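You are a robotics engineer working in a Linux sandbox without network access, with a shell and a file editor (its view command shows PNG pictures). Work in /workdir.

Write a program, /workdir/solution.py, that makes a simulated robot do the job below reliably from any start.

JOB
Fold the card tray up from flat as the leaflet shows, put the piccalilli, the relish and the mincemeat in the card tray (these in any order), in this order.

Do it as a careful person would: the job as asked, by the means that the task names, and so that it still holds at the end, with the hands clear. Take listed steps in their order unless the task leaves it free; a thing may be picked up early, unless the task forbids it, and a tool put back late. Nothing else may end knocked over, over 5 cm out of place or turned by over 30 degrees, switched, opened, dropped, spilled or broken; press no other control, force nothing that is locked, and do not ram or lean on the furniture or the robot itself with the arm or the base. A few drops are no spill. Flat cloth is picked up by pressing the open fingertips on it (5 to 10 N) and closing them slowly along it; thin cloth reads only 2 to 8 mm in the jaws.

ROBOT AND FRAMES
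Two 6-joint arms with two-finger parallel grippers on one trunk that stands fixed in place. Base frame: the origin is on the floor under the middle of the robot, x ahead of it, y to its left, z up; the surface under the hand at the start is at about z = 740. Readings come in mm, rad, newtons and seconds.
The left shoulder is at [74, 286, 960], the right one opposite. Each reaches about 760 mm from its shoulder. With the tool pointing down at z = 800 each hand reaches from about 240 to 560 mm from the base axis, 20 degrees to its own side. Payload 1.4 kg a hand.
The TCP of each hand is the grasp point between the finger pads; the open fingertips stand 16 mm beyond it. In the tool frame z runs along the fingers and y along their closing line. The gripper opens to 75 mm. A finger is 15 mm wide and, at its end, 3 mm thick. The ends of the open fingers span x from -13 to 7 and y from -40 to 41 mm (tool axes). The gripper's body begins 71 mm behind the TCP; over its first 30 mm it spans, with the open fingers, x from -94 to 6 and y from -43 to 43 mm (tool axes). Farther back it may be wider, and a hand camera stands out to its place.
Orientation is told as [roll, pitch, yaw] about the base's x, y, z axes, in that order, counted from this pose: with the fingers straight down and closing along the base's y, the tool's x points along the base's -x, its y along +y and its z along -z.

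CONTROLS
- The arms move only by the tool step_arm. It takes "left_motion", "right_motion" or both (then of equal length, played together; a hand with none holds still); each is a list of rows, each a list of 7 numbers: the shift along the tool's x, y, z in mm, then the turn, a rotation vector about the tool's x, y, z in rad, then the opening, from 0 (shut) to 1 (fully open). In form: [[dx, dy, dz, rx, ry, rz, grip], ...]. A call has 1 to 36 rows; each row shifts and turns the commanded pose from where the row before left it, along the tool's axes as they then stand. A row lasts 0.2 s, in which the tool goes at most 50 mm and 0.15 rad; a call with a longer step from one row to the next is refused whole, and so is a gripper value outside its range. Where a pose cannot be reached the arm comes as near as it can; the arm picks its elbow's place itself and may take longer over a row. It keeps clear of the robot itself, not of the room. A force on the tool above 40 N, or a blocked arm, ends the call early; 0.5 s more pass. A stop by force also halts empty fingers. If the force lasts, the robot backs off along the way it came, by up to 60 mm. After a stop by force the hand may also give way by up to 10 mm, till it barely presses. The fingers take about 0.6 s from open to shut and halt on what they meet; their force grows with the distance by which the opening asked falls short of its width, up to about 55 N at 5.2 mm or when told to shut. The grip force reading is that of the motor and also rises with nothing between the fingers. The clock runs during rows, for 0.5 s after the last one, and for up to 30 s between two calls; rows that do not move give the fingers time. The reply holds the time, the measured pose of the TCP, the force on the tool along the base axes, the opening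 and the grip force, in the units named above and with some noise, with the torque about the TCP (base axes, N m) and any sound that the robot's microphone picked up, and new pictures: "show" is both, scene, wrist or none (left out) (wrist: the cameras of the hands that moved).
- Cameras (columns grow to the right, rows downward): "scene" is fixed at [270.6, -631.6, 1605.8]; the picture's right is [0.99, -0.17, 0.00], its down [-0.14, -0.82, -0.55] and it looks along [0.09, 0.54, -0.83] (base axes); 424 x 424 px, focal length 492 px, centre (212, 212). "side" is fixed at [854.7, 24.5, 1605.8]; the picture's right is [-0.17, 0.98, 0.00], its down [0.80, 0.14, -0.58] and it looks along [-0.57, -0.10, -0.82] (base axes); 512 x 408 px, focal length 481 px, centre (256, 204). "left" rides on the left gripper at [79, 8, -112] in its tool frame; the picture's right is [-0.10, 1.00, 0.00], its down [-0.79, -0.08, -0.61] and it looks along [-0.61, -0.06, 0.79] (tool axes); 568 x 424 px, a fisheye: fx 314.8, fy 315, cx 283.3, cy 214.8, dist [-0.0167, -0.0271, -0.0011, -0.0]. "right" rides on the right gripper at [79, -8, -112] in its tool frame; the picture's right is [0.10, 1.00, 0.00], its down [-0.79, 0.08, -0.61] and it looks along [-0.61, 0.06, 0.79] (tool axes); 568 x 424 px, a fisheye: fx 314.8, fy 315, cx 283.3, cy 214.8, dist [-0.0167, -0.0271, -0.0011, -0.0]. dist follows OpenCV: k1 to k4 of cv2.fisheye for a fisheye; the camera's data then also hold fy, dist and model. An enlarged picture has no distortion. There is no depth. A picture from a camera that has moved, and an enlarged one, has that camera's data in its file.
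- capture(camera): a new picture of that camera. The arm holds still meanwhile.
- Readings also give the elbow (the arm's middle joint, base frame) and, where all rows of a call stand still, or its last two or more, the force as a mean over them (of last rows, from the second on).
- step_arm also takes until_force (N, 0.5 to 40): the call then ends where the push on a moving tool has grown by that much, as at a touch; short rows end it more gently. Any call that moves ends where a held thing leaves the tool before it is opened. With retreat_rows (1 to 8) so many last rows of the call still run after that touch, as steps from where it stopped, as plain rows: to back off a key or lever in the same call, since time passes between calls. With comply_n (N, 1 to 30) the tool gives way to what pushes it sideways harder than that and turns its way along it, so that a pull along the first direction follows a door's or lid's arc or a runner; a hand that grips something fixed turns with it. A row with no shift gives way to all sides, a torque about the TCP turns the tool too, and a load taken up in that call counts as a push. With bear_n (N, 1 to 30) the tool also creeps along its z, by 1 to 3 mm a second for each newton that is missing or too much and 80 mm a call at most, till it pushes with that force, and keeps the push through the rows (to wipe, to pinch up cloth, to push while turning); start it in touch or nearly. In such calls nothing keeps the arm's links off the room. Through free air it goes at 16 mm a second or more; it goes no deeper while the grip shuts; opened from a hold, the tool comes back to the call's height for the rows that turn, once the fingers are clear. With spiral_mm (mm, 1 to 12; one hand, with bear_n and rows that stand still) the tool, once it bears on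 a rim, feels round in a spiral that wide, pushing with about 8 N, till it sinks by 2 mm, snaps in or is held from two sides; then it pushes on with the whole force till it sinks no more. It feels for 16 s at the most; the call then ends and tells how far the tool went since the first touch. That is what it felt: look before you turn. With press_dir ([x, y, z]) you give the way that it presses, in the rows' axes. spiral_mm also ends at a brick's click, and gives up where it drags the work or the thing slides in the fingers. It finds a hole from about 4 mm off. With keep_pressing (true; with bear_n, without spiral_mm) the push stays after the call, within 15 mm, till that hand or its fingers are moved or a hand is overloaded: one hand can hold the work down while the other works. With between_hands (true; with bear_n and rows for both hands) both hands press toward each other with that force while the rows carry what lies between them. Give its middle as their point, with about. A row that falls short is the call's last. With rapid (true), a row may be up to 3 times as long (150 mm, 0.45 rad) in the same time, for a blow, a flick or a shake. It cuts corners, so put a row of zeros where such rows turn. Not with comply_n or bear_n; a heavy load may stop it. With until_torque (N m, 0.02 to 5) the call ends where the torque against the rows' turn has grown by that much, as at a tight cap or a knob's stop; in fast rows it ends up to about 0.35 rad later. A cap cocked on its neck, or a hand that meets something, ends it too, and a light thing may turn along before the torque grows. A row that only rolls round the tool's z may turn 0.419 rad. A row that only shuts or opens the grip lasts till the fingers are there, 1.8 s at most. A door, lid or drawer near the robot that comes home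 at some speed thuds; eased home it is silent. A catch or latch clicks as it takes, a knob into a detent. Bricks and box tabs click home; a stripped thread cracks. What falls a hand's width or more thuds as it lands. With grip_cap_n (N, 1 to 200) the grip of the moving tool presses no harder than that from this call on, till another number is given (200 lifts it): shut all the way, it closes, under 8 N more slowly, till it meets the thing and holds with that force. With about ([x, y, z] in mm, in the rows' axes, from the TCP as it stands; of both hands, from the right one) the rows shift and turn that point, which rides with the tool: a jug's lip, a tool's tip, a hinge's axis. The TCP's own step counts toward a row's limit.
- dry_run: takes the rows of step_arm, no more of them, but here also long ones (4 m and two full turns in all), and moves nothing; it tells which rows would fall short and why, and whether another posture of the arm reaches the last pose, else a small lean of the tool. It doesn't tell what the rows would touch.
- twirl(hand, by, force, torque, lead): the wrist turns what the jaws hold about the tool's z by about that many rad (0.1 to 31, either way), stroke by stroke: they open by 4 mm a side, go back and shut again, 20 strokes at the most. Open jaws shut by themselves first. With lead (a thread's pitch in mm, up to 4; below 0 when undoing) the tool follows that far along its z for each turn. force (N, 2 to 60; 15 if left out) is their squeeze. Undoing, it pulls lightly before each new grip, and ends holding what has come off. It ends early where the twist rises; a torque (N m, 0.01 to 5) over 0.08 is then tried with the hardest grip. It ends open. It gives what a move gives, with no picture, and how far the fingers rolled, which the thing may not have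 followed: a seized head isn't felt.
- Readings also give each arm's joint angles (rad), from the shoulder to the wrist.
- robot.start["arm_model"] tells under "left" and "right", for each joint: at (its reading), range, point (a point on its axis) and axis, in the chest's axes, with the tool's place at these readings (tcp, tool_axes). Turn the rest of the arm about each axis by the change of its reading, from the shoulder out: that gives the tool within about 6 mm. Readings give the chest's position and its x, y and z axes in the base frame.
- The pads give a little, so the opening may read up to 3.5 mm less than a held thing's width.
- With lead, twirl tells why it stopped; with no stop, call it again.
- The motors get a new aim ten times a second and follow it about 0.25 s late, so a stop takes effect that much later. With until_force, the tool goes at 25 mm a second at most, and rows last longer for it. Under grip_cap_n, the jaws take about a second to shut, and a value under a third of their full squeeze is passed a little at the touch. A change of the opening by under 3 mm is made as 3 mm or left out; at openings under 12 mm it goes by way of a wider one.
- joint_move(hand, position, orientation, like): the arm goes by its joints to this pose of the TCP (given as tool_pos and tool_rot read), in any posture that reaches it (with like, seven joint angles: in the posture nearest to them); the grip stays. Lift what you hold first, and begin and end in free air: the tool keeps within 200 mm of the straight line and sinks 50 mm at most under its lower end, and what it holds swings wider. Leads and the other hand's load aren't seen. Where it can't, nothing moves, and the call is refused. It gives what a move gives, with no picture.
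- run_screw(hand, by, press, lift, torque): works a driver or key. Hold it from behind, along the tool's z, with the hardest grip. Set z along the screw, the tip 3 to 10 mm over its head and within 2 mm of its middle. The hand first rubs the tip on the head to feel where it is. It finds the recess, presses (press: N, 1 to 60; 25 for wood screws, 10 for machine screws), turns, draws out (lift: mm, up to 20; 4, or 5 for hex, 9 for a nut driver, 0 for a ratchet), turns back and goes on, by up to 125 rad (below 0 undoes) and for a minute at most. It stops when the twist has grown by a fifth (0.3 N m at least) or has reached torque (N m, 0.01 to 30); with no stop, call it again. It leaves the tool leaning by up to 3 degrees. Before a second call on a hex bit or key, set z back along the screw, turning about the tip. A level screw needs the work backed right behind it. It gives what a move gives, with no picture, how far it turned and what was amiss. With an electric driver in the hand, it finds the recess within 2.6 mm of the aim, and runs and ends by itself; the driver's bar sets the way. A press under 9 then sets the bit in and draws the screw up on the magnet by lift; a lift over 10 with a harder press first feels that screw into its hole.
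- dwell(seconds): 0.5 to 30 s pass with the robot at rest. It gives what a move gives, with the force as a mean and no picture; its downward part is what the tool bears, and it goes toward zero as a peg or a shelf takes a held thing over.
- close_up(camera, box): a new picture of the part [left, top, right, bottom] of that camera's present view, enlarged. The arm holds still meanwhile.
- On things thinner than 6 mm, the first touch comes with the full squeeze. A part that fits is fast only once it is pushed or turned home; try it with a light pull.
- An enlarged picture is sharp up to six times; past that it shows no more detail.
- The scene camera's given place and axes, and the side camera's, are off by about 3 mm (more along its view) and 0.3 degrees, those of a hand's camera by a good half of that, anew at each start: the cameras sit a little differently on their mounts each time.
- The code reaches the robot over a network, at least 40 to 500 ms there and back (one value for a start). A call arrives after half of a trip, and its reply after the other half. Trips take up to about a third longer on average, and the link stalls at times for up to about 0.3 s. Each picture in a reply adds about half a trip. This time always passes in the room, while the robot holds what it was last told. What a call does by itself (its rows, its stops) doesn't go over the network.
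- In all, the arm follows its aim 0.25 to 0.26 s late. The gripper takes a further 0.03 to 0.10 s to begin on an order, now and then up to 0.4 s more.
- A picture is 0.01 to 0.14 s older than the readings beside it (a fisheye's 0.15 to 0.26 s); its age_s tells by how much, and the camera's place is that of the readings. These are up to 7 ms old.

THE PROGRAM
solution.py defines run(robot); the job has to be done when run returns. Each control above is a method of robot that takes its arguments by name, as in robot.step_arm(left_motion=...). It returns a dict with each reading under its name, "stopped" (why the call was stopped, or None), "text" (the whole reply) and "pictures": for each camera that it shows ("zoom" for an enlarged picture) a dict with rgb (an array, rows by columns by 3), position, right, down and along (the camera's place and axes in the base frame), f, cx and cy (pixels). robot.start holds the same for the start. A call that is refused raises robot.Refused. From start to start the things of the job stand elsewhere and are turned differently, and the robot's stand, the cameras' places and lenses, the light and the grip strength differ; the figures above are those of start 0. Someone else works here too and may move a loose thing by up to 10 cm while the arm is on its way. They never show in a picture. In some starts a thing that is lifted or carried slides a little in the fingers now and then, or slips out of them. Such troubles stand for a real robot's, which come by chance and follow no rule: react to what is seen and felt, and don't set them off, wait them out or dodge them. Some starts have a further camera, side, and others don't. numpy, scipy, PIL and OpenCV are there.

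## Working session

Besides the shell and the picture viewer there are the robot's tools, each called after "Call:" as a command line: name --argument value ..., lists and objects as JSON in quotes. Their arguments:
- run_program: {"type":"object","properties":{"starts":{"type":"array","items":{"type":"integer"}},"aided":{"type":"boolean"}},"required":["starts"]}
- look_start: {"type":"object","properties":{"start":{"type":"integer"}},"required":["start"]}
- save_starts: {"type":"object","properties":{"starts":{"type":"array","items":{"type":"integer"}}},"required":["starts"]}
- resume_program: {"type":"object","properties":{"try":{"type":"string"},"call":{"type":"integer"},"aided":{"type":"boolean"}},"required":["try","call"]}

Start 0 reads:
t: 0.0
left_tool_pos: [269.3, 45.0, 998.9]
left_tool_rot: [-0.007, 0.0, -0.004]
left_wrist_force: [-0.6, -0.9, -0.3]
left_wrist_torque: [-0.01, 0.02, -0.02]
left_width: 75.0
left_grip_force: 0.0
left_joint angles: [0.787, 0.34, 0.0, 1.351, 1.445, 1.566, 0.782]
left_elbow: [136.2, 224.0, 1208.9]
right_tool_pos: [217.9, -507.4, 984.2]
right_tool_rot: [-0.007, 0.0, -0.005]
right_wrist_force: [0.0, -0.8, -0.8]
right_wrist_torque: [-0.01, 0.0, 0.03]
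right_width: 75.0
right_grip_force: 0.1
right_joint angles: [-0.796, 0.061, 0.0, 1.745, 1.33, 1.576, -0.792]
right_elbow: [85.1, -325.9, 1222.9]
chest position: [-0.0, -0.1, 959.9]
chest axes: [[1.0, 0.0, 0.0], [0.0, 1.0, 0.0], [0.0, 0.0, 1.0]]
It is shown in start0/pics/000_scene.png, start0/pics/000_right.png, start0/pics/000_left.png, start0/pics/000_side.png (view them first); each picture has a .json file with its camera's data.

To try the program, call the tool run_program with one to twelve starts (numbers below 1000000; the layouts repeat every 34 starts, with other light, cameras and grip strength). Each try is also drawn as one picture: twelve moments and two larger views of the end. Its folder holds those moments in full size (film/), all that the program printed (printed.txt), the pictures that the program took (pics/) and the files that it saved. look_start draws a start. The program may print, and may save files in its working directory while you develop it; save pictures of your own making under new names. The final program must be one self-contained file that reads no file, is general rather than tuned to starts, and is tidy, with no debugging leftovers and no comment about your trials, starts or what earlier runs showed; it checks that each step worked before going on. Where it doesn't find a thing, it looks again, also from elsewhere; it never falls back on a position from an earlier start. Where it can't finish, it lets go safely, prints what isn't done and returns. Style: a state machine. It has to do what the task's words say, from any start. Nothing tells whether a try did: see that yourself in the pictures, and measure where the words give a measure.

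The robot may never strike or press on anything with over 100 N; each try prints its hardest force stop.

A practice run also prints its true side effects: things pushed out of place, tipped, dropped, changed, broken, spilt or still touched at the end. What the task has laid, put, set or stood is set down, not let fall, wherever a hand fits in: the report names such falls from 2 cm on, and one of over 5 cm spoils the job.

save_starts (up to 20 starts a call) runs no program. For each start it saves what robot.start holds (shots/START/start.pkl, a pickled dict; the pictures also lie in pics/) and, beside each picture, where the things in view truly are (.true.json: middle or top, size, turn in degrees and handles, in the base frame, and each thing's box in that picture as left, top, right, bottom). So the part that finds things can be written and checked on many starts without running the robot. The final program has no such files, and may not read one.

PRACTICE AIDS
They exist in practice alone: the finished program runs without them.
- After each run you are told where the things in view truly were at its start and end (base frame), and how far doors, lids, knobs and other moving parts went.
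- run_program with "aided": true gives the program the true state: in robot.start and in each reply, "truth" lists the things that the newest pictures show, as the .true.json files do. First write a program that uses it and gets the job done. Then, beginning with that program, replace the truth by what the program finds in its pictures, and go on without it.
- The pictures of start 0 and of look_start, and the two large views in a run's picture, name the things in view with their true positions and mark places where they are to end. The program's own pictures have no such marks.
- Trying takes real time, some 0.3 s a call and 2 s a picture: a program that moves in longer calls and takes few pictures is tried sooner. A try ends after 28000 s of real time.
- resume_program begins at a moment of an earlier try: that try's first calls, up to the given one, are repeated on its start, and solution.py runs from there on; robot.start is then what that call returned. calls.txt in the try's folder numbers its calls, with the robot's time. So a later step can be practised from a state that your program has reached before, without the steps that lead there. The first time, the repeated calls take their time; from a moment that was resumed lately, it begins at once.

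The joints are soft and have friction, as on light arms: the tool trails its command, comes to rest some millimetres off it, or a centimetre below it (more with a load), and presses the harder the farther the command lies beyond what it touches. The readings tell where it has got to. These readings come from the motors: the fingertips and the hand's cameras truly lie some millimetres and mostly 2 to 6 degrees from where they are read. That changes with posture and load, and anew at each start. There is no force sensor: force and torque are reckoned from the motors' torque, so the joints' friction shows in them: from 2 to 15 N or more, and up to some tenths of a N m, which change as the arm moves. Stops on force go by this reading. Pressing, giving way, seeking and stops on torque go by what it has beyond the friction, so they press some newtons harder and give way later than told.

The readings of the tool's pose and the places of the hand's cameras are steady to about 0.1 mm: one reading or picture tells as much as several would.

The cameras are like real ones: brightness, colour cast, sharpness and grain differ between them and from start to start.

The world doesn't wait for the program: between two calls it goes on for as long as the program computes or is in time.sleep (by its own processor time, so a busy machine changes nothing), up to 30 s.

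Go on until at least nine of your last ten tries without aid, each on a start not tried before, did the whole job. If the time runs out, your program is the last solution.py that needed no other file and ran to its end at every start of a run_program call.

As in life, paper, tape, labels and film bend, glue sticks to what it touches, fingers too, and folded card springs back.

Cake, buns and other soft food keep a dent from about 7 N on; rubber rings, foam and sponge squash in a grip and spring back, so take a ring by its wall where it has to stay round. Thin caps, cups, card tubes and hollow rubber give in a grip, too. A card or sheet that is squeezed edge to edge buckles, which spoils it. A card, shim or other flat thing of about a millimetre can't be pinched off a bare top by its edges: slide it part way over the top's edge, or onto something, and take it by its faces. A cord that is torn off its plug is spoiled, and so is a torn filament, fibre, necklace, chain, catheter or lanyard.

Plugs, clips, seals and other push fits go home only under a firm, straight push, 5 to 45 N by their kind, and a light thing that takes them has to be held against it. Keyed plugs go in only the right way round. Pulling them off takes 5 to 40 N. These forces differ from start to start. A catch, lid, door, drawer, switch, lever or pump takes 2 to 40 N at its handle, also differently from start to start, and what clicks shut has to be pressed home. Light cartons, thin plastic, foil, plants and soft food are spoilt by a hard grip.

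```bash
cd /workdir; ls -laR . | head -100; nproc; free -g; python3 -c "import cv2, scipy, numpy; print(cv2.__version__, scipy.__version__, numpy.__version__)"
```

```text
.:
total 16
drwxr-xr-x  4 agent agent 4096 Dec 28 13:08 .
drwxr-xr-x 22 root  root  4096 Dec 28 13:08 ..
drwxr-xr-x  2 agent agent 4096 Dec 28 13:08 pics
drwxr-xr-x  3 agent agent 4096 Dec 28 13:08 start0

./pics:
total 8
drwxr-xr-x 2 agent agent 4096 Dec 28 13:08 .
drwxr-xr-x 4 agent agent 4096 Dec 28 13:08 ..

./start0:
total 12
drwxr-xr-x 3 agent agent 4096 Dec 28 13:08 .
drwxr-xr-x 4 agent agent 4096 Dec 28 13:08 ..
drwxr-xr-x 2 agent agent 4096 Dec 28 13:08 pics

./start0/pics:
total 1256
drwxr-xr-x 2 agent agent   4096 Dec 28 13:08 .
drwxr-xr-x 3 agent agent   4096 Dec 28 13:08 ..
-rw-r--r-- 1 agent agent    273 Jan  1  1970 000_left.json
-rw-r--r-- 1 agent agent 332345 Jan  1  1970 000_left.png
-rw-r--r-- 1 agent agent    271 Jan  1  1970 000_right.json
-rw-r--r-- 1 agent agent 296356 Jan  1  1970 000_right.png
-rw-r--r-- 1 agent agent    196 Jan  1  1970 000_scene.json
-rw-r--r-- 1 agent agent 278414 Jan  1  1970 000_scene.png
-rw-r--r-- 1 agent agent    195 Jan  1  1970 000_side.json
-rw-r--r-- 1 agent agent 344941 Jan  1  1970 000_side.png
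2
               total        used        free      shared  buff/cache   available
Mem:               3           0           3           0           0           3
Swap:              0           0           0
4.12.0 1.16.1 2.3.5
```

View /workdir/start0/pics/000_scene.png

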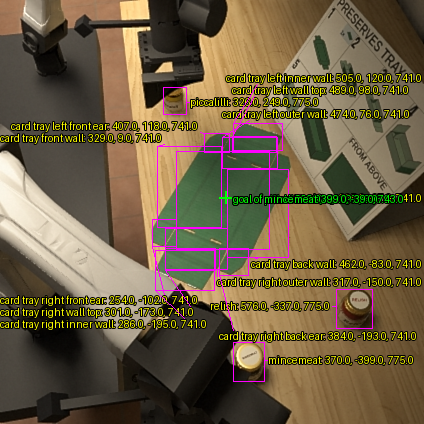

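View /workdir/start0/pics/000_right.png

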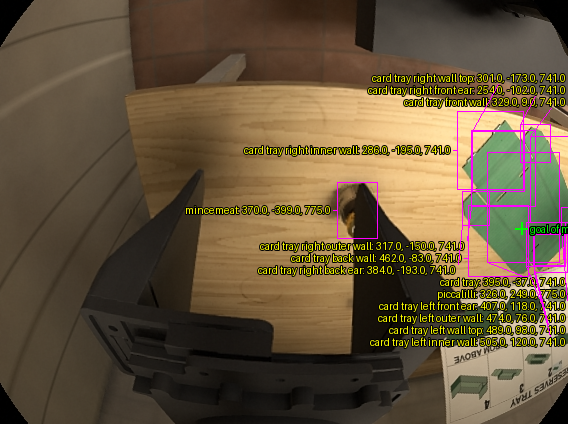

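View /workdir/start0/pics/000_left.png

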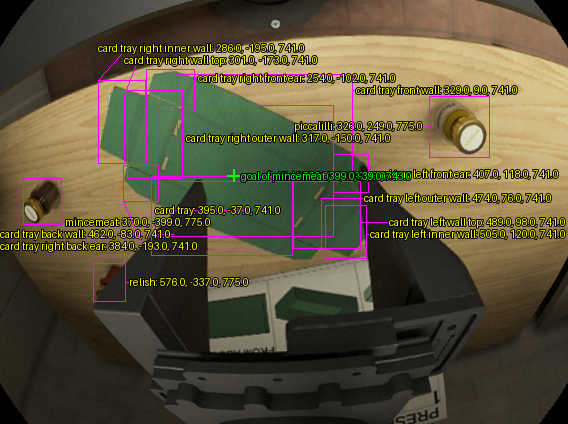

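View /workdir/start0/pics/000_side.png

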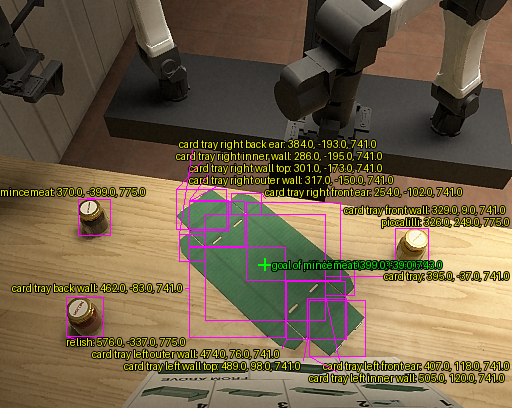

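Call:
save_starts --starts '[0,1,2,3,4,5,6,7,8,9,10,11,12,13,14,15,16,17,18,19]'

```text
shots/0: start.pkl, pics/000_scene.true.json, pics/000_right.true.json, pics/000_left.true.json, pics/000_side.true.json
shots/1: start.pkl, pics/000_scene.true.json, pics/000_right.true.json, pics/000_left.true.json, pics/000_side.true.json
shots/2: start.pkl, pics/000_scene.true.json, pics/000_right.true.json, pics/000_left.true.json, pics/000_side.true.json
shots/3: start.pkl, pics/000_scene.true.json, pics/000_right.true.json, pics/000_left.true.json, pics/000_side.true.json
shots/4: start.pkl, pics/000_scene.true.json, pics/000_right.true.json, pics/000_left.true.json, pics/000_side.true.json
shots/5: start.pkl, pics/000_scene.true.json, pics/000_right.true.json, pics/000_left.true.json, pics/000_side.true.json
shots/6: start.pkl, pics/000_scene.true.json, pics/000_right.true.json, pics/000_left.true.json, pics/000_side.true.json
shots/7: start.pkl, pics/000_scene.true.json, pics/000_right.true.json, pics/000_left.true.json, pics/000_side.true.json
shots/8: start.pkl, pics/000_scene.true.json, pics/000_right.true.json, pics/000_left.true.json, pics/000_side.true.json
shots/9: start.pkl, pics/000_scene.true.json, pics/000_right.true.json, pics/000_left.true.json, pics/000_side.true.json
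shots/10: start.pkl, pics/000_scene.true.json, pics/000_right.true.json, pics/000_left.true.json, pics/000_side.true.json
shots/11: start.pkl, pics/000_scene.true.json, pics/000_right.true.json, pics/000_left.true.json, pics/000_side.true.json
shots/12: start.pkl, pics/000_scene.true.json, pics/000_right.true.json, pics/000_left.true.json, pics/000_side.true.json
shots/13: start.pkl, pics/000_scene.true.json, pics/000_right.true.json, pics/000_left.true.json, pics/000_side.true.json
shots/14: start.pkl, pics/000_scene.true.json, pics/000_right.true.json, pics/000_left.true.json, pics/000_side.true.json
shots/15: start.pkl, pics/000_scene.true.json, pics/000_right.true.json, pics/000_left.true.json, pics/000_side.true.json
shots/16: start.pkl, pics/000_scene.true.json, pics/000_right.true.json, pics/000_left.true.json, pics/000_side.true.json
shots/17: start.pkl, pics/000_scene.true.json, pics/000_right.true.json, pics/000_left.true.json, pics/000_side.true.json
shots/18: start.pkl, pics/000_scene.true.json, pics/000_right.true.json, pics/000_left.true.json, pics/000_side.true.json
shots/19: start.pkl, pics/000_scene.true.json, pics/000_right.true.json, pics/000_left.true.json, pics/000_side.true.json
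```

```bash
cd /workdir; cat start0/pics/*.json; ls -R shots | head -50
```

```text
{"position": [190.8, 54.4, 1111.0], "right": [0.1011, 0.9949, -0.0084], "down": [0.7871, -0.0749, 0.6123], "along": [0.6085, -0.0685, -0.7906], "f": 314.8, "cx": 283.3, "cy": 214.8, "fy": 315.0, "dist": [-0.0167, -0.0271, -0.0011, -0.0], "model": "fisheye", "age_s": 0.152}{"position": [140.1, -514.9, 1096.8], "right": [-0.0937, 0.9955, -0.0078], "down": [0.7876, 0.079, 0.611], "along": [0.6089, 0.051, -0.7916], "f": 314.8, "cx": 283.3, "cy": 214.8, "fy": 315.0, "dist": [-0.0167, -0.0271, -0.0011, -0.0], "model": "fisheye", "age_s": 0.194}{"position": [270.6, -631.6, 1605.8], "right": [0.9861, -0.1663, 0.0], "down": [-0.1388, -0.823, -0.5508], "along": [0.0916, 0.5431, -0.8347], "f": 492.4, "cx": 212.0, "cy": 212.0, "age_s": 0.077}{"position": [854.7, 24.5, 1605.8], "right": [-0.1749, 0.9846, 0.0], "down": [0.8043, 0.1429, -0.5767], "along": [-0.5678, -0.1009, -0.8169], "f": 480.9, "cx": 256.0, "cy": 204.0, "age_s": 0.094}shots:
0
1
10
11
12
13
14
15
16
17
18
19
2
3
4
5
6
7
8
9

shots/0:
pics
start.pkl

shots/0/pics:
000_left.json
000_left.png
000_left.true.json
000_right.json
000_right.png
000_right.true.json
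000_scene.json
000_scene.png
000_scene.true.json
000_side.json
000_side.png
000_side.true.json

shots/1:
pics
start.pkl

shots/1/pics:
000_left.json
000_left.png
000_left.true.json
000_right.json
000_right.png
```

Call:
save_starts --starts '[20,21,22,23,24,25,26,27,28,29,30,31,32,33]'

```text
shots/20: start.pkl, pics/000_scene.true.json, pics/000_right.true.json, pics/000_left.true.json, pics/000_side.true.json
shots/21: start.pkl, pics/000_scene.true.json, pics/000_right.true.json, pics/000_left.true.json, pics/000_side.true.json
shots/22: start.pkl, pics/000_scene.true.json, pics/000_right.true.json, pics/000_left.true.json, pics/000_side.true.json
shots/23: start.pkl, pics/000_scene.true.json, pics/000_right.true.json, pics/000_left.true.json, pics/000_side.true.json
shots/24: start.pkl, pics/000_scene.true.json, pics/000_right.true.json, pics/000_left.true.json, pics/000_side.true.json
shots/25: start.pkl, pics/000_scene.true.json, pics/000_right.true.json, pics/000_left.true.json, pics/000_side.true.json
shots/26: start.pkl, pics/000_scene.true.json, pics/000_right.true.json, pics/000_left.true.json, pics/000_side.true.json
shots/27: start.pkl, pics/000_scene.true.json, pics/000_right.true.json, pics/000_left.true.json, pics/000_side.true.json
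shots/28: start.pkl, pics/000_scene.true.json, pics/000_right.true.json, pics/000_left.true.json, pics/000_side.true.json
shots/29: start.pkl, pics/000_scene.true.json, pics/000_right.true.json, pics/000_left.true.json, pics/000_side.true.json
shots/30: start.pkl, pics/000_scene.true.json, pics/000_right.true.json, pics/000_left.true.json, pics/000_side.true.json
shots/31: start.pkl, pics/000_scene.true.json, pics/000_right.true.json, pics/000_left.true.json, pics/000_side.true.json
shots/32: start.pkl, pics/000_scene.true.json, pics/000_right.true.json, pics/000_left.true.json, pics/000_side.true.json
shots/33: start.pkl, pics/000_scene.true.json, pics/000_right.true.json, pics/000_left.true.json, pics/000_side.true.json
```

```bash
cd /workdir; python3 -c "
import json,pickle
d=json.load(open('shots/0/pics/000_scene.true.json'))
print(type(d))
for t in (d if isinstance(d,list) else d.items()): print(t)
s=pickle.load(open('shots/0/start.pkl','rb'))
for k,v in s.items():
    if k!='pictures': print(k,v)
    else:
        for c,p in v.items(): print(c,{a:(b if a!='rgb' else b.shape) for a,b in p.items()})
"
```

```text
<class 'dict'>
('time_s', 0.0)
('things', [{'name': 'card tray', 'centre': [395.0, -37.0, 741.0], 'size': [226.0, 113.0, 3.0], 'yaw': -125.0, 'tilt': 0, 'foot_top_z': [740.0, 743.0], 'box': [176, 151, 269, 249]}, {'name': 'piccalilli', 'centre': [326.0, 249.0, 775.0], 'size': [52.0, 52.0, 70.0], 'yaw': -35.0, 'tilt': 0, 'foot_top_z': [740.0, 810.0], 'box': [163, 87, 186, 114]}, {'name': 'card tray inside', 'top': [399.0, -39.0, 743.0], 'size': [182.0, 86.0], 'yaw': -125.0}, {'name': 'relish', 'centre': [576.0, -337.0, 775.0], 'size': [52.0, 52.0, 70.0], 'yaw': -11.0, 'tilt': 0, 'foot_top_z': [740.0, 810.0], 'box': [336, 289, 372, 328]}, {'name': 'mincemeat',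 'centre': [370.0, -399.0, 775.0], 'size': [52.0, 52.0, 70.0], 'yaw': 15.0, 'tilt': 0, 'foot_top_z': [740.0, 810.0], 'box': [233, 342, 264, 381]}, {'name': 'card tray front wall', 'centre': [329.0, 9.0, 741.0], 'moves': 'turns', 'axis': [0.57, 0.82, 0.0], 'pivot': [349.0, -5.0, 741.0], 'now': -0.0, 'shut_open': [90.0, 0.0], 'box': [157, 146, 221, 227]}, {'name': 'card tray right front ear', 'centre': [254.0, -102.0, 741.0], 'handles': [[246.0, -121.0, 741.0]], 'moves': 'turns', 'axis': [-0.82, 0.57, 0.0], 'pivot': [266.0, -81.0, 741.0], 'now': 0.0, 'shut_open': [90.0, 0.0], 'box': [152, 219, 176, 246]}, {'name': 'card tray left front ear', 'centre': [407.0, 118.0, 741.0], 'handles': [[422.0, 133.0, 741.0]], 'moves': 'turns', 'axis': [0.82, -0.57, 0.0], 'pivot': [391.0, 99.0, 741.0], 'now': -0.0, 'shut_open': [90.0, 0.0], 'box': [204, 133, 229, 152]}, {'name': 'card tray right outer wall', 'centre': [317.0, -150.0, 741.0], 'moves': 'turns', 'axis': [-0.82, 0.57, 0.0], 'pivot': [331.0, -130.0, 741.0], 'now': 0.0, 'shut_open': [90.0, 0.0], 'box': [165, 228, 227, 269]}, {'name': 'card tray left outer wall', 'centre': [474.0, 76.0, 741.0], 'moves': 'turns', 'axis': [0.82, -0.57, 0.0], 'pivot': [460.0, 56.0, 741.0], 'now': 0.0, 'shut_open': [90.0, 0.0], 'box': [222, 137, 277, 168]}, {'name': 'card tray right wall top', 'centre': [301.0, -173.0, 741.0], 'moves': 'turns', 'axis': [-0.82, 0.57, 0.0], 'pivot': [304.0, -170.0, 741.0], 'now': -0.0, 'shut_open': [90.0, 0.0], 'box': [165, 248, 215, 270]}, {'name': 'card tray left wall top', 'centre': [489.0, 98.0, 741.0], 'moves': 'turns', 'axis': [0.82, -0.57, 0.0], 'pivot': [487.0, 95.0, 741.0], 'now': -0.0, 'shut_open': [90.0, 0.0], 'box': [232, 136, 276, 152]}, {'name': 'card tray back wall', 'centre': [462.0, -83.0, 741.0], 'moves':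 'turns', 'axis': [-0.57, -0.82, 0.0], 'pivot': [442.0, -69.0, 741.0], 'now': -0.0, 'shut_open': [90.0, 0.0], 'box': [227, 169, 288, 257]}, {'name': 'card tray right inner wall', 'centre': [286.0, -195.0, 741.0], 'handles': [[277.0, -208.0, 741.0]], 'moves': 'turns', 'axis': [-0.82, 0.57, 0.0], 'pivot': [300.0, -175.0, 741.0], 'now': -0.0, 'shut_open': [90.0, 0.0], 'box': [155, 250, 214, 290]}, {'name': 'card tray left inner wall', 'centre': [505.0, 120.0, 741.0], 'handles': [[514.0, 133.0, 741.0]], 'moves': 'turns', 'axis': [0.82, -0.57, 0.0], 'pivot': [491.0, 101.0, 741.0], 'now': -0.0, 'shut_open': [90.0, 0.0], 'box': [233, 123, 282, 150]}, {'name': 'card tray right back ear', 'centre': [384.0, -193.0, 741.0], 'handles': [[369.0, -207.0, 741.0]], 'moves': 'turns', 'axis': [-0.82, 0.57, 0.0], 'pivot': [400.0, -174.0, 741.0], 'now': -0.0, 'shut_open': [90.0, 0.0], 'box': [219, 248, 248, 275]}])
stopped None
text t: 0.0
left_tool_pos: [269.3, 45.0, 998.9]
left_tool_rot: [-0.007, 0.0, -0.004]
left_wrist_force: [-0.6, -0.9, -0.3]
left_wrist_torque: [-0.01, 0.02, -0.02]
left_width: 75.0
left_grip_force: 0.0
left_joint angles: [0.787, 0.34, 0.0, 1.351, 1.445, 1.566, 0.782]
left_elbow: [136.2, 224.0, 1208.9]
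right_tool_pos: [217.9, -507.4, 984.2]
right_tool_rot: [-0.007, 0.0, -0.005]
right_wrist_force: [0.0, -0.8, -0.8]
right_wrist_torque: [-0.01, 0.0, 0.03]
right_width: 75.0
right_grip_force: 0.1
right_joint angles: [-0.796, 0.061, 0.0, 1.745, 1.33, 1.576, -0.792]
right_elbow: [85.1, -325.9, 1222.9]
chest position: [-0.0, -0.1, 959.9]
chest axes: [[1.0, 0.0, 0.0], [0.0, 1.0, 0.0], [0.0, 0.0, 1.0]]
t 0.0
left_tool_pos [269.3, 45.0, 998.9]
left_tool_rot [-0.007, 0.0, -0.004]
left_wrist_force [-0.6, -0.9, -0.3]
left_wrist_torque [-0.01, 0.02, -0.02]
left_width 75.0
left_grip_force 0.0
left_joint angles [0.787, 0.34, 0.0, 1.351, 1.445, 1.566, 0.782]
left_elbow [136.2, 224.0, 1208.9]
right_tool_pos [217.9, -507.4, 984.2]
right_tool_rot [-0.007, 0.0, -0.005]
right_wrist_force [0.0, -0.8, -0.8]
right_wrist_torque [-0.01, 0.0, 0.03]
right_width 75.0
right_grip_force 0.1
right_joint angles [-0.796, 0.061, 0.0, 1.745, 1.33, 1.576, -0.792]
right_elbow [85.1, -325.9, 1222.9]
chest position [-0.0, -0.1, 959.9]
chest axes [[1.0, 0.0, 0.0], [0.0, 1.0, 0.0], [0.0, 0.0, 1.0]]
scene {'position': array([ 270.6, -631.6, 1605.8]), 'right': array([ 0.9861, -0.1663,  0.    ]), 'down': array([-0.1388, -0.823 , -0.5508]), 'along': array([ 0.0916,  0.5431, -0.8347]), 'f': 492.4, 'cx': 212.0, 'cy': 212.0, 'age_s': 0.077, 'rgb': (424, 424, 3)}
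right {'position': array([ 140.1, -514.9, 1096.8]), 'right': array([-0.0937,  0.9955, -0.0078]), 'down': array([0.7876, 0.079 , 0.611 ]), 'along': array([ 0.6089,  0.051 , -0.7916]), 'f': 314.8, 'cx': 283.3, 'cy': 214.8, 'fy': 315.0, 'dist': array([-0.0167, -0.0271, -0.0011, -0.    ]), 'model': 'fisheye', 'age_s': 0.194, 'rgb': (424, 568, 3)}
left {'position': array([ 190.8,   54.4, 1111. ]), 'right': array([ 0.1011,  0.9949, -0.0084]), 'down': array([ 0.7871, -0.0749,  0.6123]), 'along': array([ 0.6085, -0.0685, -0.7906]), 'f': 314.8, 'cx': 283.3, 'cy': 214.8, 'fy': 315.0, 'dist': array([-0.0167, -0.0271, -0.0011, -0.    ]), 'model': 'fisheye', 'age_s': 0.152, 'rgb': (424, 568, 3)}
side {'position': array([ 854.7,   24.5, 1605.8]), 'right': array([-0.1749,  0.9846,  0.    ]), 'down': array([ 0.8043,  0.1429, -0.5767]), 'along': array([-0.5678, -0.1009, -0.8169]), 'f': 480.9, 'cx': 256.0, 'cy': 204.0, 'age_s': 0.094, 'rgb': (408, 512, 3)}
arm_model {'left': {'at': [0.78627, 0.33964, 0.0, 1.35106, 1.44566, 1.56486, 0.78208], 'range': [[-2.58309, 3.01942], [-1.53589, 2.05949], [0.0, 0.0], [0.03491, 3.05433], [-1.53589, 1.53589], [0.03491, 3.10669], [-2.05949, 2.05949]], 'point': [[60.0, 300.0, -40.9], [74.1, 285.8, 0.0], [74.1, 285.8, 0.0], [136.2, 223.6, 248.9], [313.1, 46.4, 279.2], [341.3, 18.2, 205.4], [313.4, 45.8, 169.9]], 'axis': [[0.0, 0.0, -1.0], [0.7077, 0.7065, 0.0], [0.0, 0.0, 0.0], [0.7077, 0.7065, 0.0], [0.7077, 0.7065, 0.0], [0.7065, -0.7077, 0.0052], [0.0005, 0.0078, 1.0]], 'slides': [False, False, False, False, False, False, False], 'tcp': [269.4, 45.0, 38.9], 'tool_axes': [[-1.0, 0.0043, 0.0005], [0.0042, 1.0, -0.0078], [-0.0005, -0.0078, -1.0]]}, 'right': {'at': [-0.79622, 0.06178, 0.0, 1.74533, 1.32959, 1.57638, -0.79186], 'range': [[-2.58309, 3.01942],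 [-1.53589, 2.05949], [0.0, 0.0], [0.03491, 3.05433], [-1.53589, 1.53589], [0.03491, 3.10669], [-2.05949, 2.05949]], 'point': [[60.0, -300.0, -40.9], [74.0, -314.3, 0.0], [74.0, -314.3, 0.0], [85.4, -325.9, 263.5], [261.8, -506.2, 264.5], [289.7, -534.7, 190.7], [262.0, -506.7, 155.2]], 'axis': [[0.0, 0.0, 1.0], [0.7148, 0.6994, 0.0], [0.0, 0.0, 0.0], [0.7148, 0.6994, 0.0], [0.7148, 0.6994, 0.0], [-0.6994, 0.7148, -0.0049], [-0.0005, -0.0074, -1.0]], 'slides': [False, False, False, False, False, False, False], 'tcp': [218.0, -507.5, 24.2], 'tool_axes': [[-1.0, 0.0044, 0.0005], [0.0044, 1.0, -0.0074], [-0.0005, -0.0074, -1.0]]}}
```

```bash
cd /workdir; mkdir -p tmp; cat > tmp/mont.py <<'E'
import pickle,json,numpy as np,cv2,glob
def things(i):
    d={}
    for f in glob.glob(f'shots/{i}/pics/*.true.json'):
        for t in json.load(open(f))['things']: d[t['name']]=t
    return d
if __name__=='__main__':
  ims=[]
  for i in range(34):
    s=pickle.load(open(f'shots/{i}/start.pkl','rb'))
    d=things(i)
    print(i,list(s['pictures']),[ (n[:10],d[n]['centre'],d[n]['size'],d[n]['yaw']) if n=='card tray' else (n[:3],d[n]['centre'][:2],d[n]['size'][1:]) for n in ['card tray','piccalilli','relish','mincemeat'] if n in d], [n for n in d if not n.startswith('card tray') and n not in ('piccalilli','relish','mincemeat')])
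    im=s['pictures']['scene']['rgb'].copy()
    im=cv2.resize(im,(424,424))
    cv2.putText(im,str(i),(5,25),0,1,(255,255,0),2)
    ims.append(im)
  while len(ims)%12: ims.append(np.zeros_like(ims[0]))
  for k in range(3):
    m=np.vstack([np.hstack(ims[k*12+r*4:k*12+r*4+4]) for r in range(3)])
    cv2.imwrite(f'tmp/m{k}.png',m[...,::-1])
E
python3 tmp/mont.py
```

```text
0 ['scene', 'right', 'left', 'side'] [('card tray', [395.0, -37.0, 741.0], [226.0, 113.0, 3.0], -125.0), ('pic', [326.0, 249.0], [52.0, 70.0]), ('rel', [576.0, -337.0], [52.0, 70.0]), ('min', [370.0, -399.0], [52.0, 70.0])] []
1 ['scene', 'right', 'left', 'side'] [('card tray', [371.0, -20.0, 741.0], [226.0, 113.0, 3.0], 58.0), ('pic', [398.0, 399.0], [52.0, 70.0]), ('rel', [539.0, -308.0], [52.0, 70.0]), ('min', [387.0, -218.0], [52.0, 70.0])] []
2 ['scene', 'right', 'left', 'side'] [('card tray', [433.0, -54.0, 741.0], [226.0, 113.0, 3.0], 94.0), ('pic', [446.0, 307.0], [52.0, 70.0]), ('rel', [494.0, -391.0], [52.0, 70.0]), ('min', [315.0, -364.0], [52.0, 70.0])] []
3 ['scene', 'right', 'left', 'side'] [('card tray', [407.0, -47.0, 741.0], [226.0, 113.0, 3.0], -117.0), ('pic', [292.0, 281.0], [52.0, 70.0]), ('rel', [509.0, -283.0], [52.0, 70.0]), ('min', [345.0, -414.0], [52.0, 70.0])] []
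4 ['scene', 'right', 'left', 'side'] [('card tray', [415.0, 38.0, 741.0], [226.0, 113.0, 3.0], 77.0), ('pic', [291.0, 277.0], [52.0, 70.0]), ('rel', [406.0, -294.0], [52.0, 70.0]), ('min', [557.0, -221.0], [52.0, 70.0])] []
5 ['scene', 'right', 'left', 'side'] [('card tray', [495.0, 38.0, 741.0], [226.0, 113.0, 3.0], 105.0), ('pic', [405.0, 299.0], [52.0, 70.0]), ('rel', [681.0, -352.0], [52.0, 70.0]), ('min', [564.0, -259.0], [52.0, 70.0])] []
6 ['scene', 'right', 'left', 'side'] [('card tray', [386.0, 81.0, 741.0], [226.0, 113.0, 3.0], -90.0), ('pic', [496.0, 335.0], [52.0, 70.0]), ('rel', [310.0, -312.0], [52.0, 70.0]), ('min', [446.0, -203.0], [52.0, 70.0])] []
7 ['scene', 'right', 'left', 'side'] [('card tray', [489.0, 8.0, 741.0], [226.0, 113.0, 3.0], -70.0), ('pic', [404.0, 315.0], [52.0, 70.0]), ('rel', [466.0, -335.0], [52.0, 70.0]), ('min', [591.0, -222.0], [52.0, 70.0])] []
8 ['scene', 'right', 'left', 'side'] [('card tray', [430.0, -57.0, 741.0], [226.0, 113.0, 3.0], 73.0), ('pic', [395.0, 297.0], [52.0, 70.0]), ('rel', [466.0, -304.0], [52.0, 70.0]), ('min', [604.0, -58.0], [52.0, 70.0])] []
9 ['scene', 'right', 'left', 'side'] [('card tray', [369.0, 62.0, 741.0], [226.0, 113.0, 3.0], -127.0), ('pic', [257.0, 307.0], [52.0, 70.0]), ('rel', [551.0, -177.0], [52.0, 70.0]), ('min', [238.0, -311.0], [52.0, 70.0])] []
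10 ['scene', 'right', 'left', 'side'] [('card tray', [447.0, 20.0, 741.0], [226.0, 113.0, 3.0], -54.0), ('pic', [243.0, 166.0], [52.0, 70.0]), ('rel', [286.0, -263.0], [52.0, 70.0]), ('min', [443.0, -343.0], [52.0, 70.0])] []
11 ['scene', 'right', 'left', 'side'] [('card tray', [463.0, 48.0, 741.0], [226.0, 113.0, 3.0], 119.0), ('pic', [284.0, 295.0], [52.0, 70.0]), ('rel', [431.0, -182.0], [52.0, 70.0]), ('min', [298.0, 12.0], [52.0, 70.0])] []
12 ['scene', 'right', 'left', 'side'] [('card tray', [378.0, -101.0, 741.0], [226.0, 113.0, 3.0], 103.0), ('pic', [501.0, 297.0], [52.0, 70.0]), ('rel', [516.0, -432.0], [52.0, 70.0]), ('min', [557.0, -246.0], [52.0, 70.0])] []
13 ['scene', 'right', 'left', 'side'] [('card tray', [489.0, 95.0, 741.0], [226.0, 113.0, 3.0], 69.0), ('pic', [385.0, 507.0], [52.0, 70.0]), ('rel', [442.0, -268.0], [52.0, 70.0]), ('min', [499.0, -165.0], [52.0, 70.0])] []
14 ['scene', 'right', 'left', 'side'] [('card tray', [495.0, 14.0, 741.0], [226.0, 113.0, 3.0], 88.0), ('pic', [547.0, 377.0], [52.0, 70.0]), ('rel', [422.0, -319.0], [52.0, 70.0]), ('min', [342.0, -86.0], [52.0, 70.0])] []
15 ['scene', 'right', 'left', 'side'] [('card tray', [364.0, 186.0, 741.0], [226.0, 113.0, 3.0], -56.0), ('pic', [487.0, 487.0], [52.0, 70.0]), ('rel', [367.0, -184.0], [52.0, 70.0]), ('min', [515.0, -238.0], [52.0, 70.0])] []
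16 ['scene', 'right', 'left', 'side'] [('card tray', [423.0, -80.0, 741.0], [226.0, 113.0, 3.0], -88.0), ('pic', [611.0, 129.0], [52.0, 70.0]), ('rel', [663.0, -196.0], [52.0, 70.0]), ('min', [625.0, 16.0], [52.0, 70.0])] []
17 ['scene', 'right', 'left', 'side'] [('card tray', [482.0, 108.0, 741.0], [226.0, 113.0, 3.0], -123.0), ('pic', [419.0, 367.0], [52.0, 70.0]), ('rel', [641.0, -281.0], [52.0, 70.0]), ('min', [575.0, -166.0], [52.0, 70.0])] []
18 ['scene', 'right', 'left', 'side'] [('card tray', [497.0, 160.0, 741.0], [226.0, 113.0, 3.0], -93.0), ('pic', [455.0, 423.0], [52.0, 70.0]), ('rel', [353.0, -164.0], [52.0, 70.0]), ('min', [487.0, -117.0], [52.0, 70.0])] []
19 ['scene', 'right', 'left', 'side'] [('card tray', [361.0, 47.0, 741.0], [226.0, 113.0, 3.0], -97.0), ('pic', [249.0, 272.0], [52.0, 70.0]), ('rel', [277.0, -186.0], [52.0, 70.0]), ('min', [601.0, -155.0], [52.0, 70.0])] []
20 ['scene', 'right', 'left', 'side'] [('card tray', [475.0, 140.0, 741.0], [226.0, 113.0, 3.0], -64.0), ('pic', [316.0, 347.0], [52.0, 70.0]), ('rel', [468.0, -218.0], [52.0, 70.0]), ('min', [315.0, -243.0], [52.0, 70.0])] []
21 ['scene', 'right', 'left', 'side'] [('card tray', [389.0, 172.0, 741.0], [226.0, 113.0, 3.0], -63.0), ('pic', [359.0, 447.0], [52.0, 70.0]), ('rel', [359.0, -104.0], [52.0, 70.0]), ('min', [591.0, -245.0], [52.0, 70.0])] []
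22 ['scene', 'right', 'left', 'side'] [('card tray', [498.0, -112.0, 741.0], [226.0, 113.0, 3.0], -121.0), ('pic', [431.0, 278.0], [52.0, 70.0]), ('rel', [559.0, -408.0], [52.0, 70.0]), ('min', [401.0, -348.0], [52.0, 70.0])] []
23 ['scene', 'right', 'left', 'side'] [('card tray', [403.0, 84.0, 741.0], [226.0, 113.0, 3.0], -111.0), ('pic', [288.0, 485.0], [52.0, 70.0]), ('rel', [315.0, -172.0], [52.0, 70.0]), ('min', [311.0, -270.0], [52.0, 70.0])] []
24 ['scene', 'right', 'left', 'side'] [('card tray', [491.0, -94.0, 741.0], [226.0, 113.0, 3.0], -84.0), ('pic', [312.0, 157.0], [52.0, 70.0]), ('rel', [342.0, -372.0], [52.0, 70.0]), ('min', [574.0, -359.0], [52.0, 70.0])] []
25 ['scene', 'right', 'left', 'side'] [('card tray', [398.0, -71.0, 741.0], [226.0, 113.0, 3.0], -113.0), ('pic', [462.0, 370.0], [52.0, 70.0]), ('rel', [427.0, -290.0], [52.0, 70.0]), ('min', [513.0, -359.0], [52.0, 70.0])] []
26 ['scene', 'right', 'left', 'side'] [('card tray', [457.0, 208.0, 741.0], [226.0, 113.0, 3.0], 69.0), ('pic', [436.0, 487.0], [52.0, 70.0]), ('rel', [488.0, -236.0], [52.0, 70.0]), ('min', [482.0, -129.0], [52.0, 70.0])] []
27 ['scene', 'right', 'left', 'side'] [('card tray', [378.0, -46.0, 741.0], [226.0, 113.0, 3.0], -101.0), ('pic', [507.0, 216.0], [52.0, 70.0]), ('rel', [385.0, -366.0], [52.0, 70.0]), ('min', [526.0, -313.0], [52.0, 70.0])] []
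28 ['scene', 'right', 'left', 'side'] [('card tray', [466.0, 85.0, 741.0], [226.0, 113.0, 3.0], 86.0), ('pic', [349.0, 247.0], [52.0, 70.0]), ('rel', [541.0, -318.0], [52.0, 70.0]), ('min', [608.0, -169.0], [52.0, 70.0])] []
29 ['scene', 'right', 'left', 'side'] [('card tray', [521.0, 32.0, 741.0], [226.0, 113.0, 3.0], 101.0), ('pic', [423.0, 466.0], [52.0, 70.0]), ('rel', [687.0, -186.0], [52.0, 70.0]), ('min', [461.0, -227.0], [52.0, 70.0])] []
30 ['scene', 'right', 'left', 'side'] [('card tray', [502.0, 97.0, 741.0], [226.0, 113.0, 3.0], -148.0), ('pic', [459.0, 375.0], [52.0, 70.0]), ('rel', [571.0, -283.0], [52.0, 70.0]), ('min', [450.0, -145.0], [52.0, 70.0])] []
31 ['scene', 'right', 'left', 'side'] [('card tray', [319.0, 95.0, 741.0], [226.0, 113.0, 3.0], 64.0), ('pic', [496.0, 385.0], [52.0, 70.0]), ('rel', [467.0, -141.0], [52.0, 70.0]), ('min', [476.0, 13.0], [52.0, 70.0])] []
32 ['scene', 'right', 'left', 'side'] [('card tray', [471.0, -13.0, 741.0], [226.0, 113.0, 3.0], 87.0), ('pic', [434.0, 292.0], [52.0, 70.0]), ('rel', [545.0, -265.0], [52.0, 70.0]), ('min', [580.0, -426.0], [52.0, 70.0])] []
33 ['scene', 'right', 'left', 'side'] [('card tray', [526.0, 78.0, 741.0], [226.0, 113.0, 3.0], -97.0), ('pic', [442.0, 331.0], [52.0, 70.0]), ('rel', [490.0, -299.0], [52.0, 70.0]), ('min', [686.0, -191.0], [52.0, 70.0])] []
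```

View /workdir/tmp/m0.png

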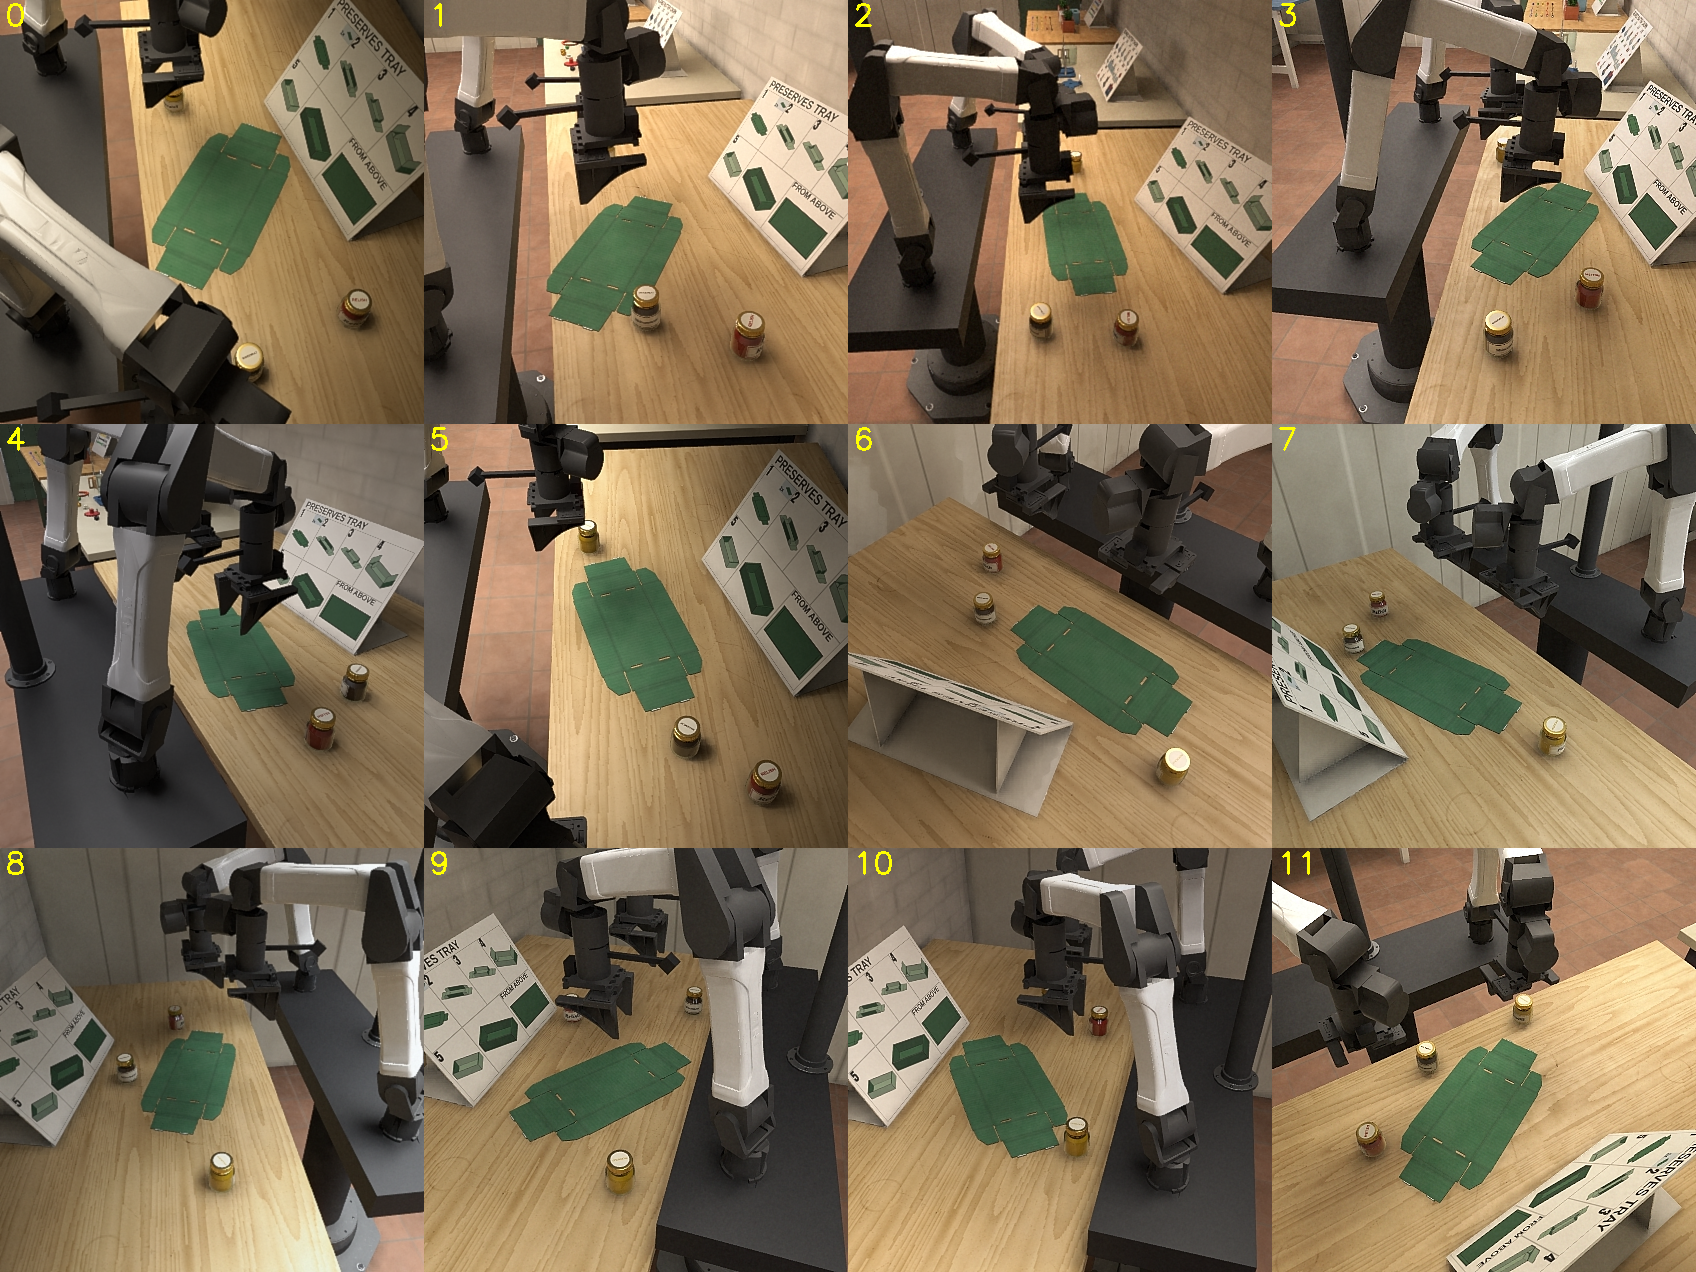

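View /workdir/tmp/m1.png

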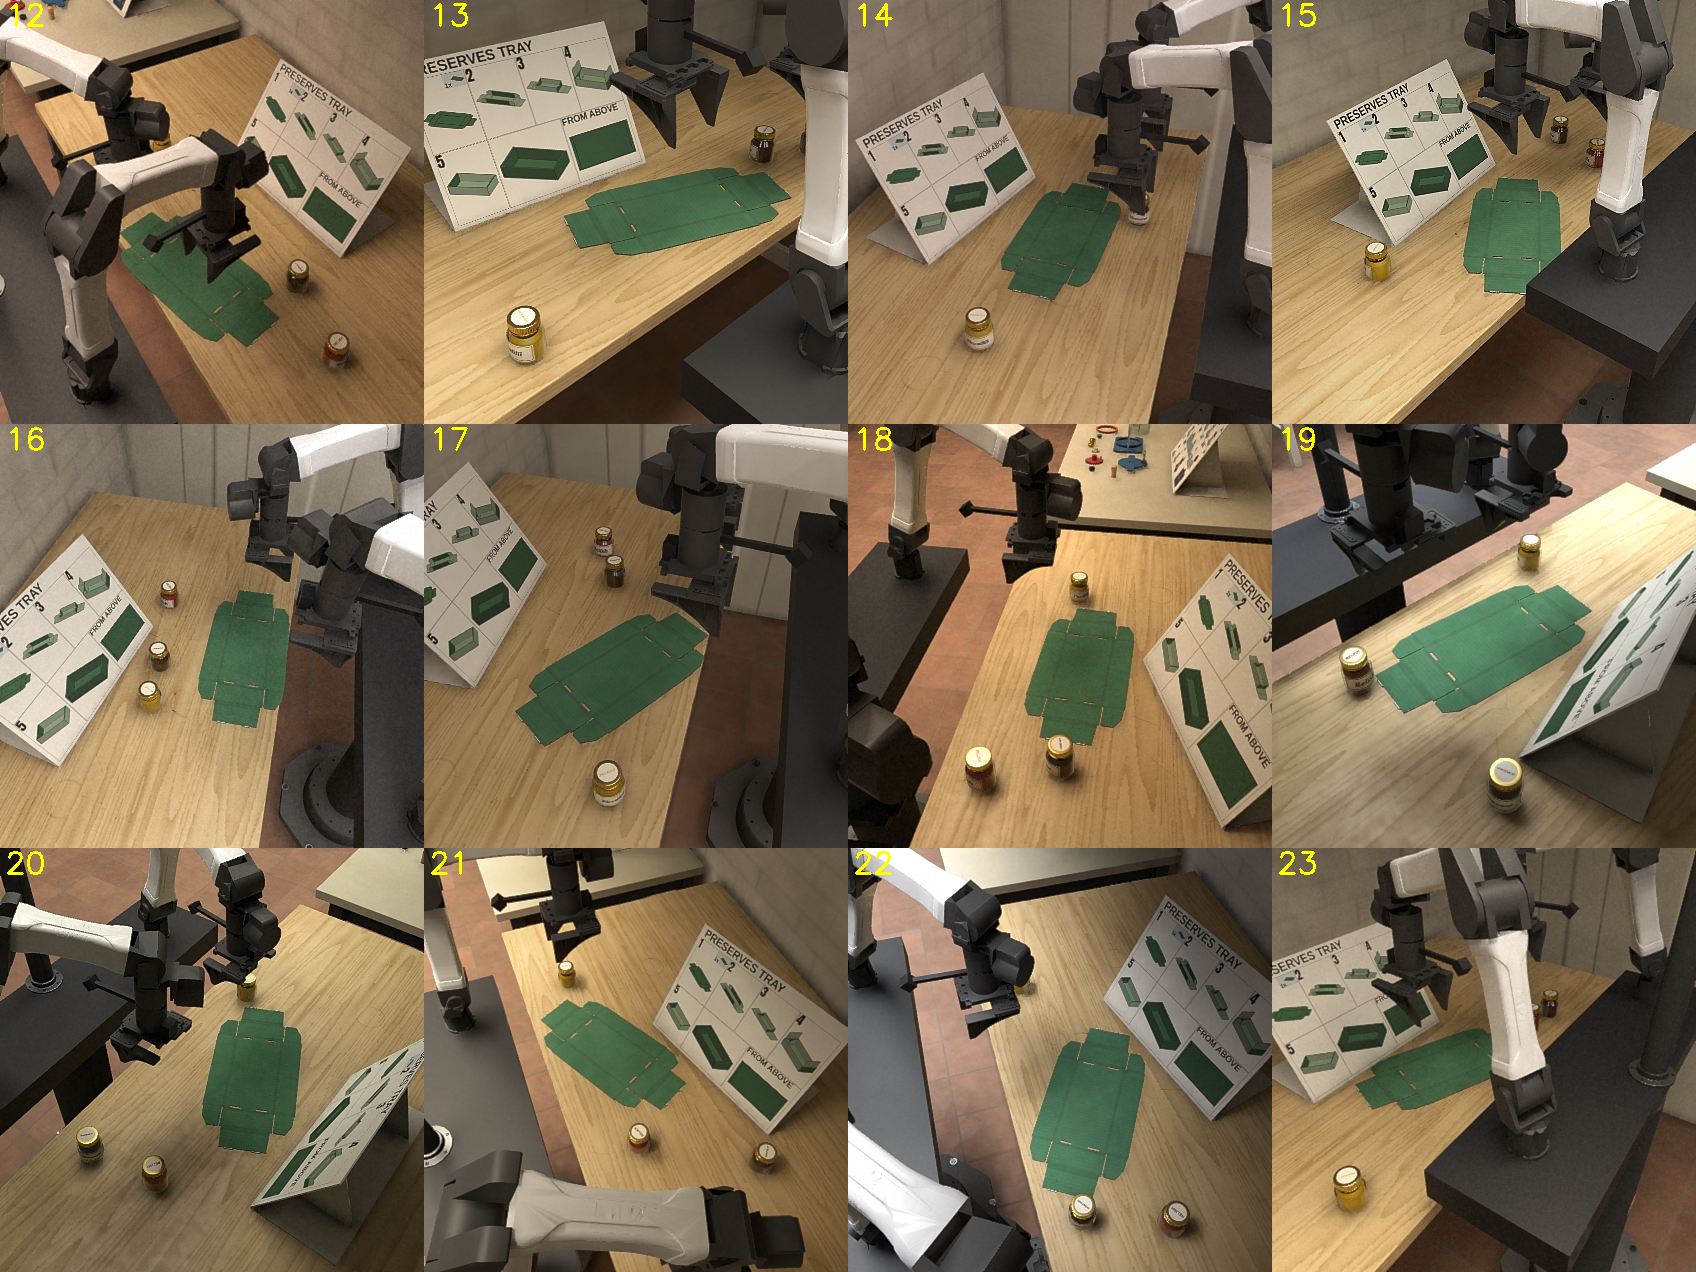

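```bash
cd /workdir; cat > solution.py <<'E'
import numpy as np, cv2
def sv(n,r,c):
    p=r['pictures'][c]
    print(n,{k:(v if k!='rgb' else v.shape) for k,v in p.items()})
def run(robot):
    r=robot.close_up(camera='scene',box=[255,0,424,245]); sv('a',r,'zoom'); print(r['text'])
    r=robot.close_up(camera='scene',box=[270,0,380,110]); sv('a',r,'zoom')
    r=robot.close_up(camera='scene',box=[330,50,424,180]); sv('a',r,'zoom')
    r=robot.close_up(camera='scene',box=[265,60,375,230]); sv('a',r,'zoom')
    r=robot.close_up(camera='side',box=[170,180,380,370]); sv('a',r,'zoom')
    r=robot.close_up(camera='side',box=[170,180,270,280]); sv('a',r,'zoom')
    r=robot.close_up(camera='left',box=[90,60,240,220]); sv('a',r,'zoom')
    r=robot.capture(camera='left'); sv('a',r,'left'); print(r['text'])
    print([a for a in dir(robot) if not a.startswith('_')])
E
```

```text
(no output)
```

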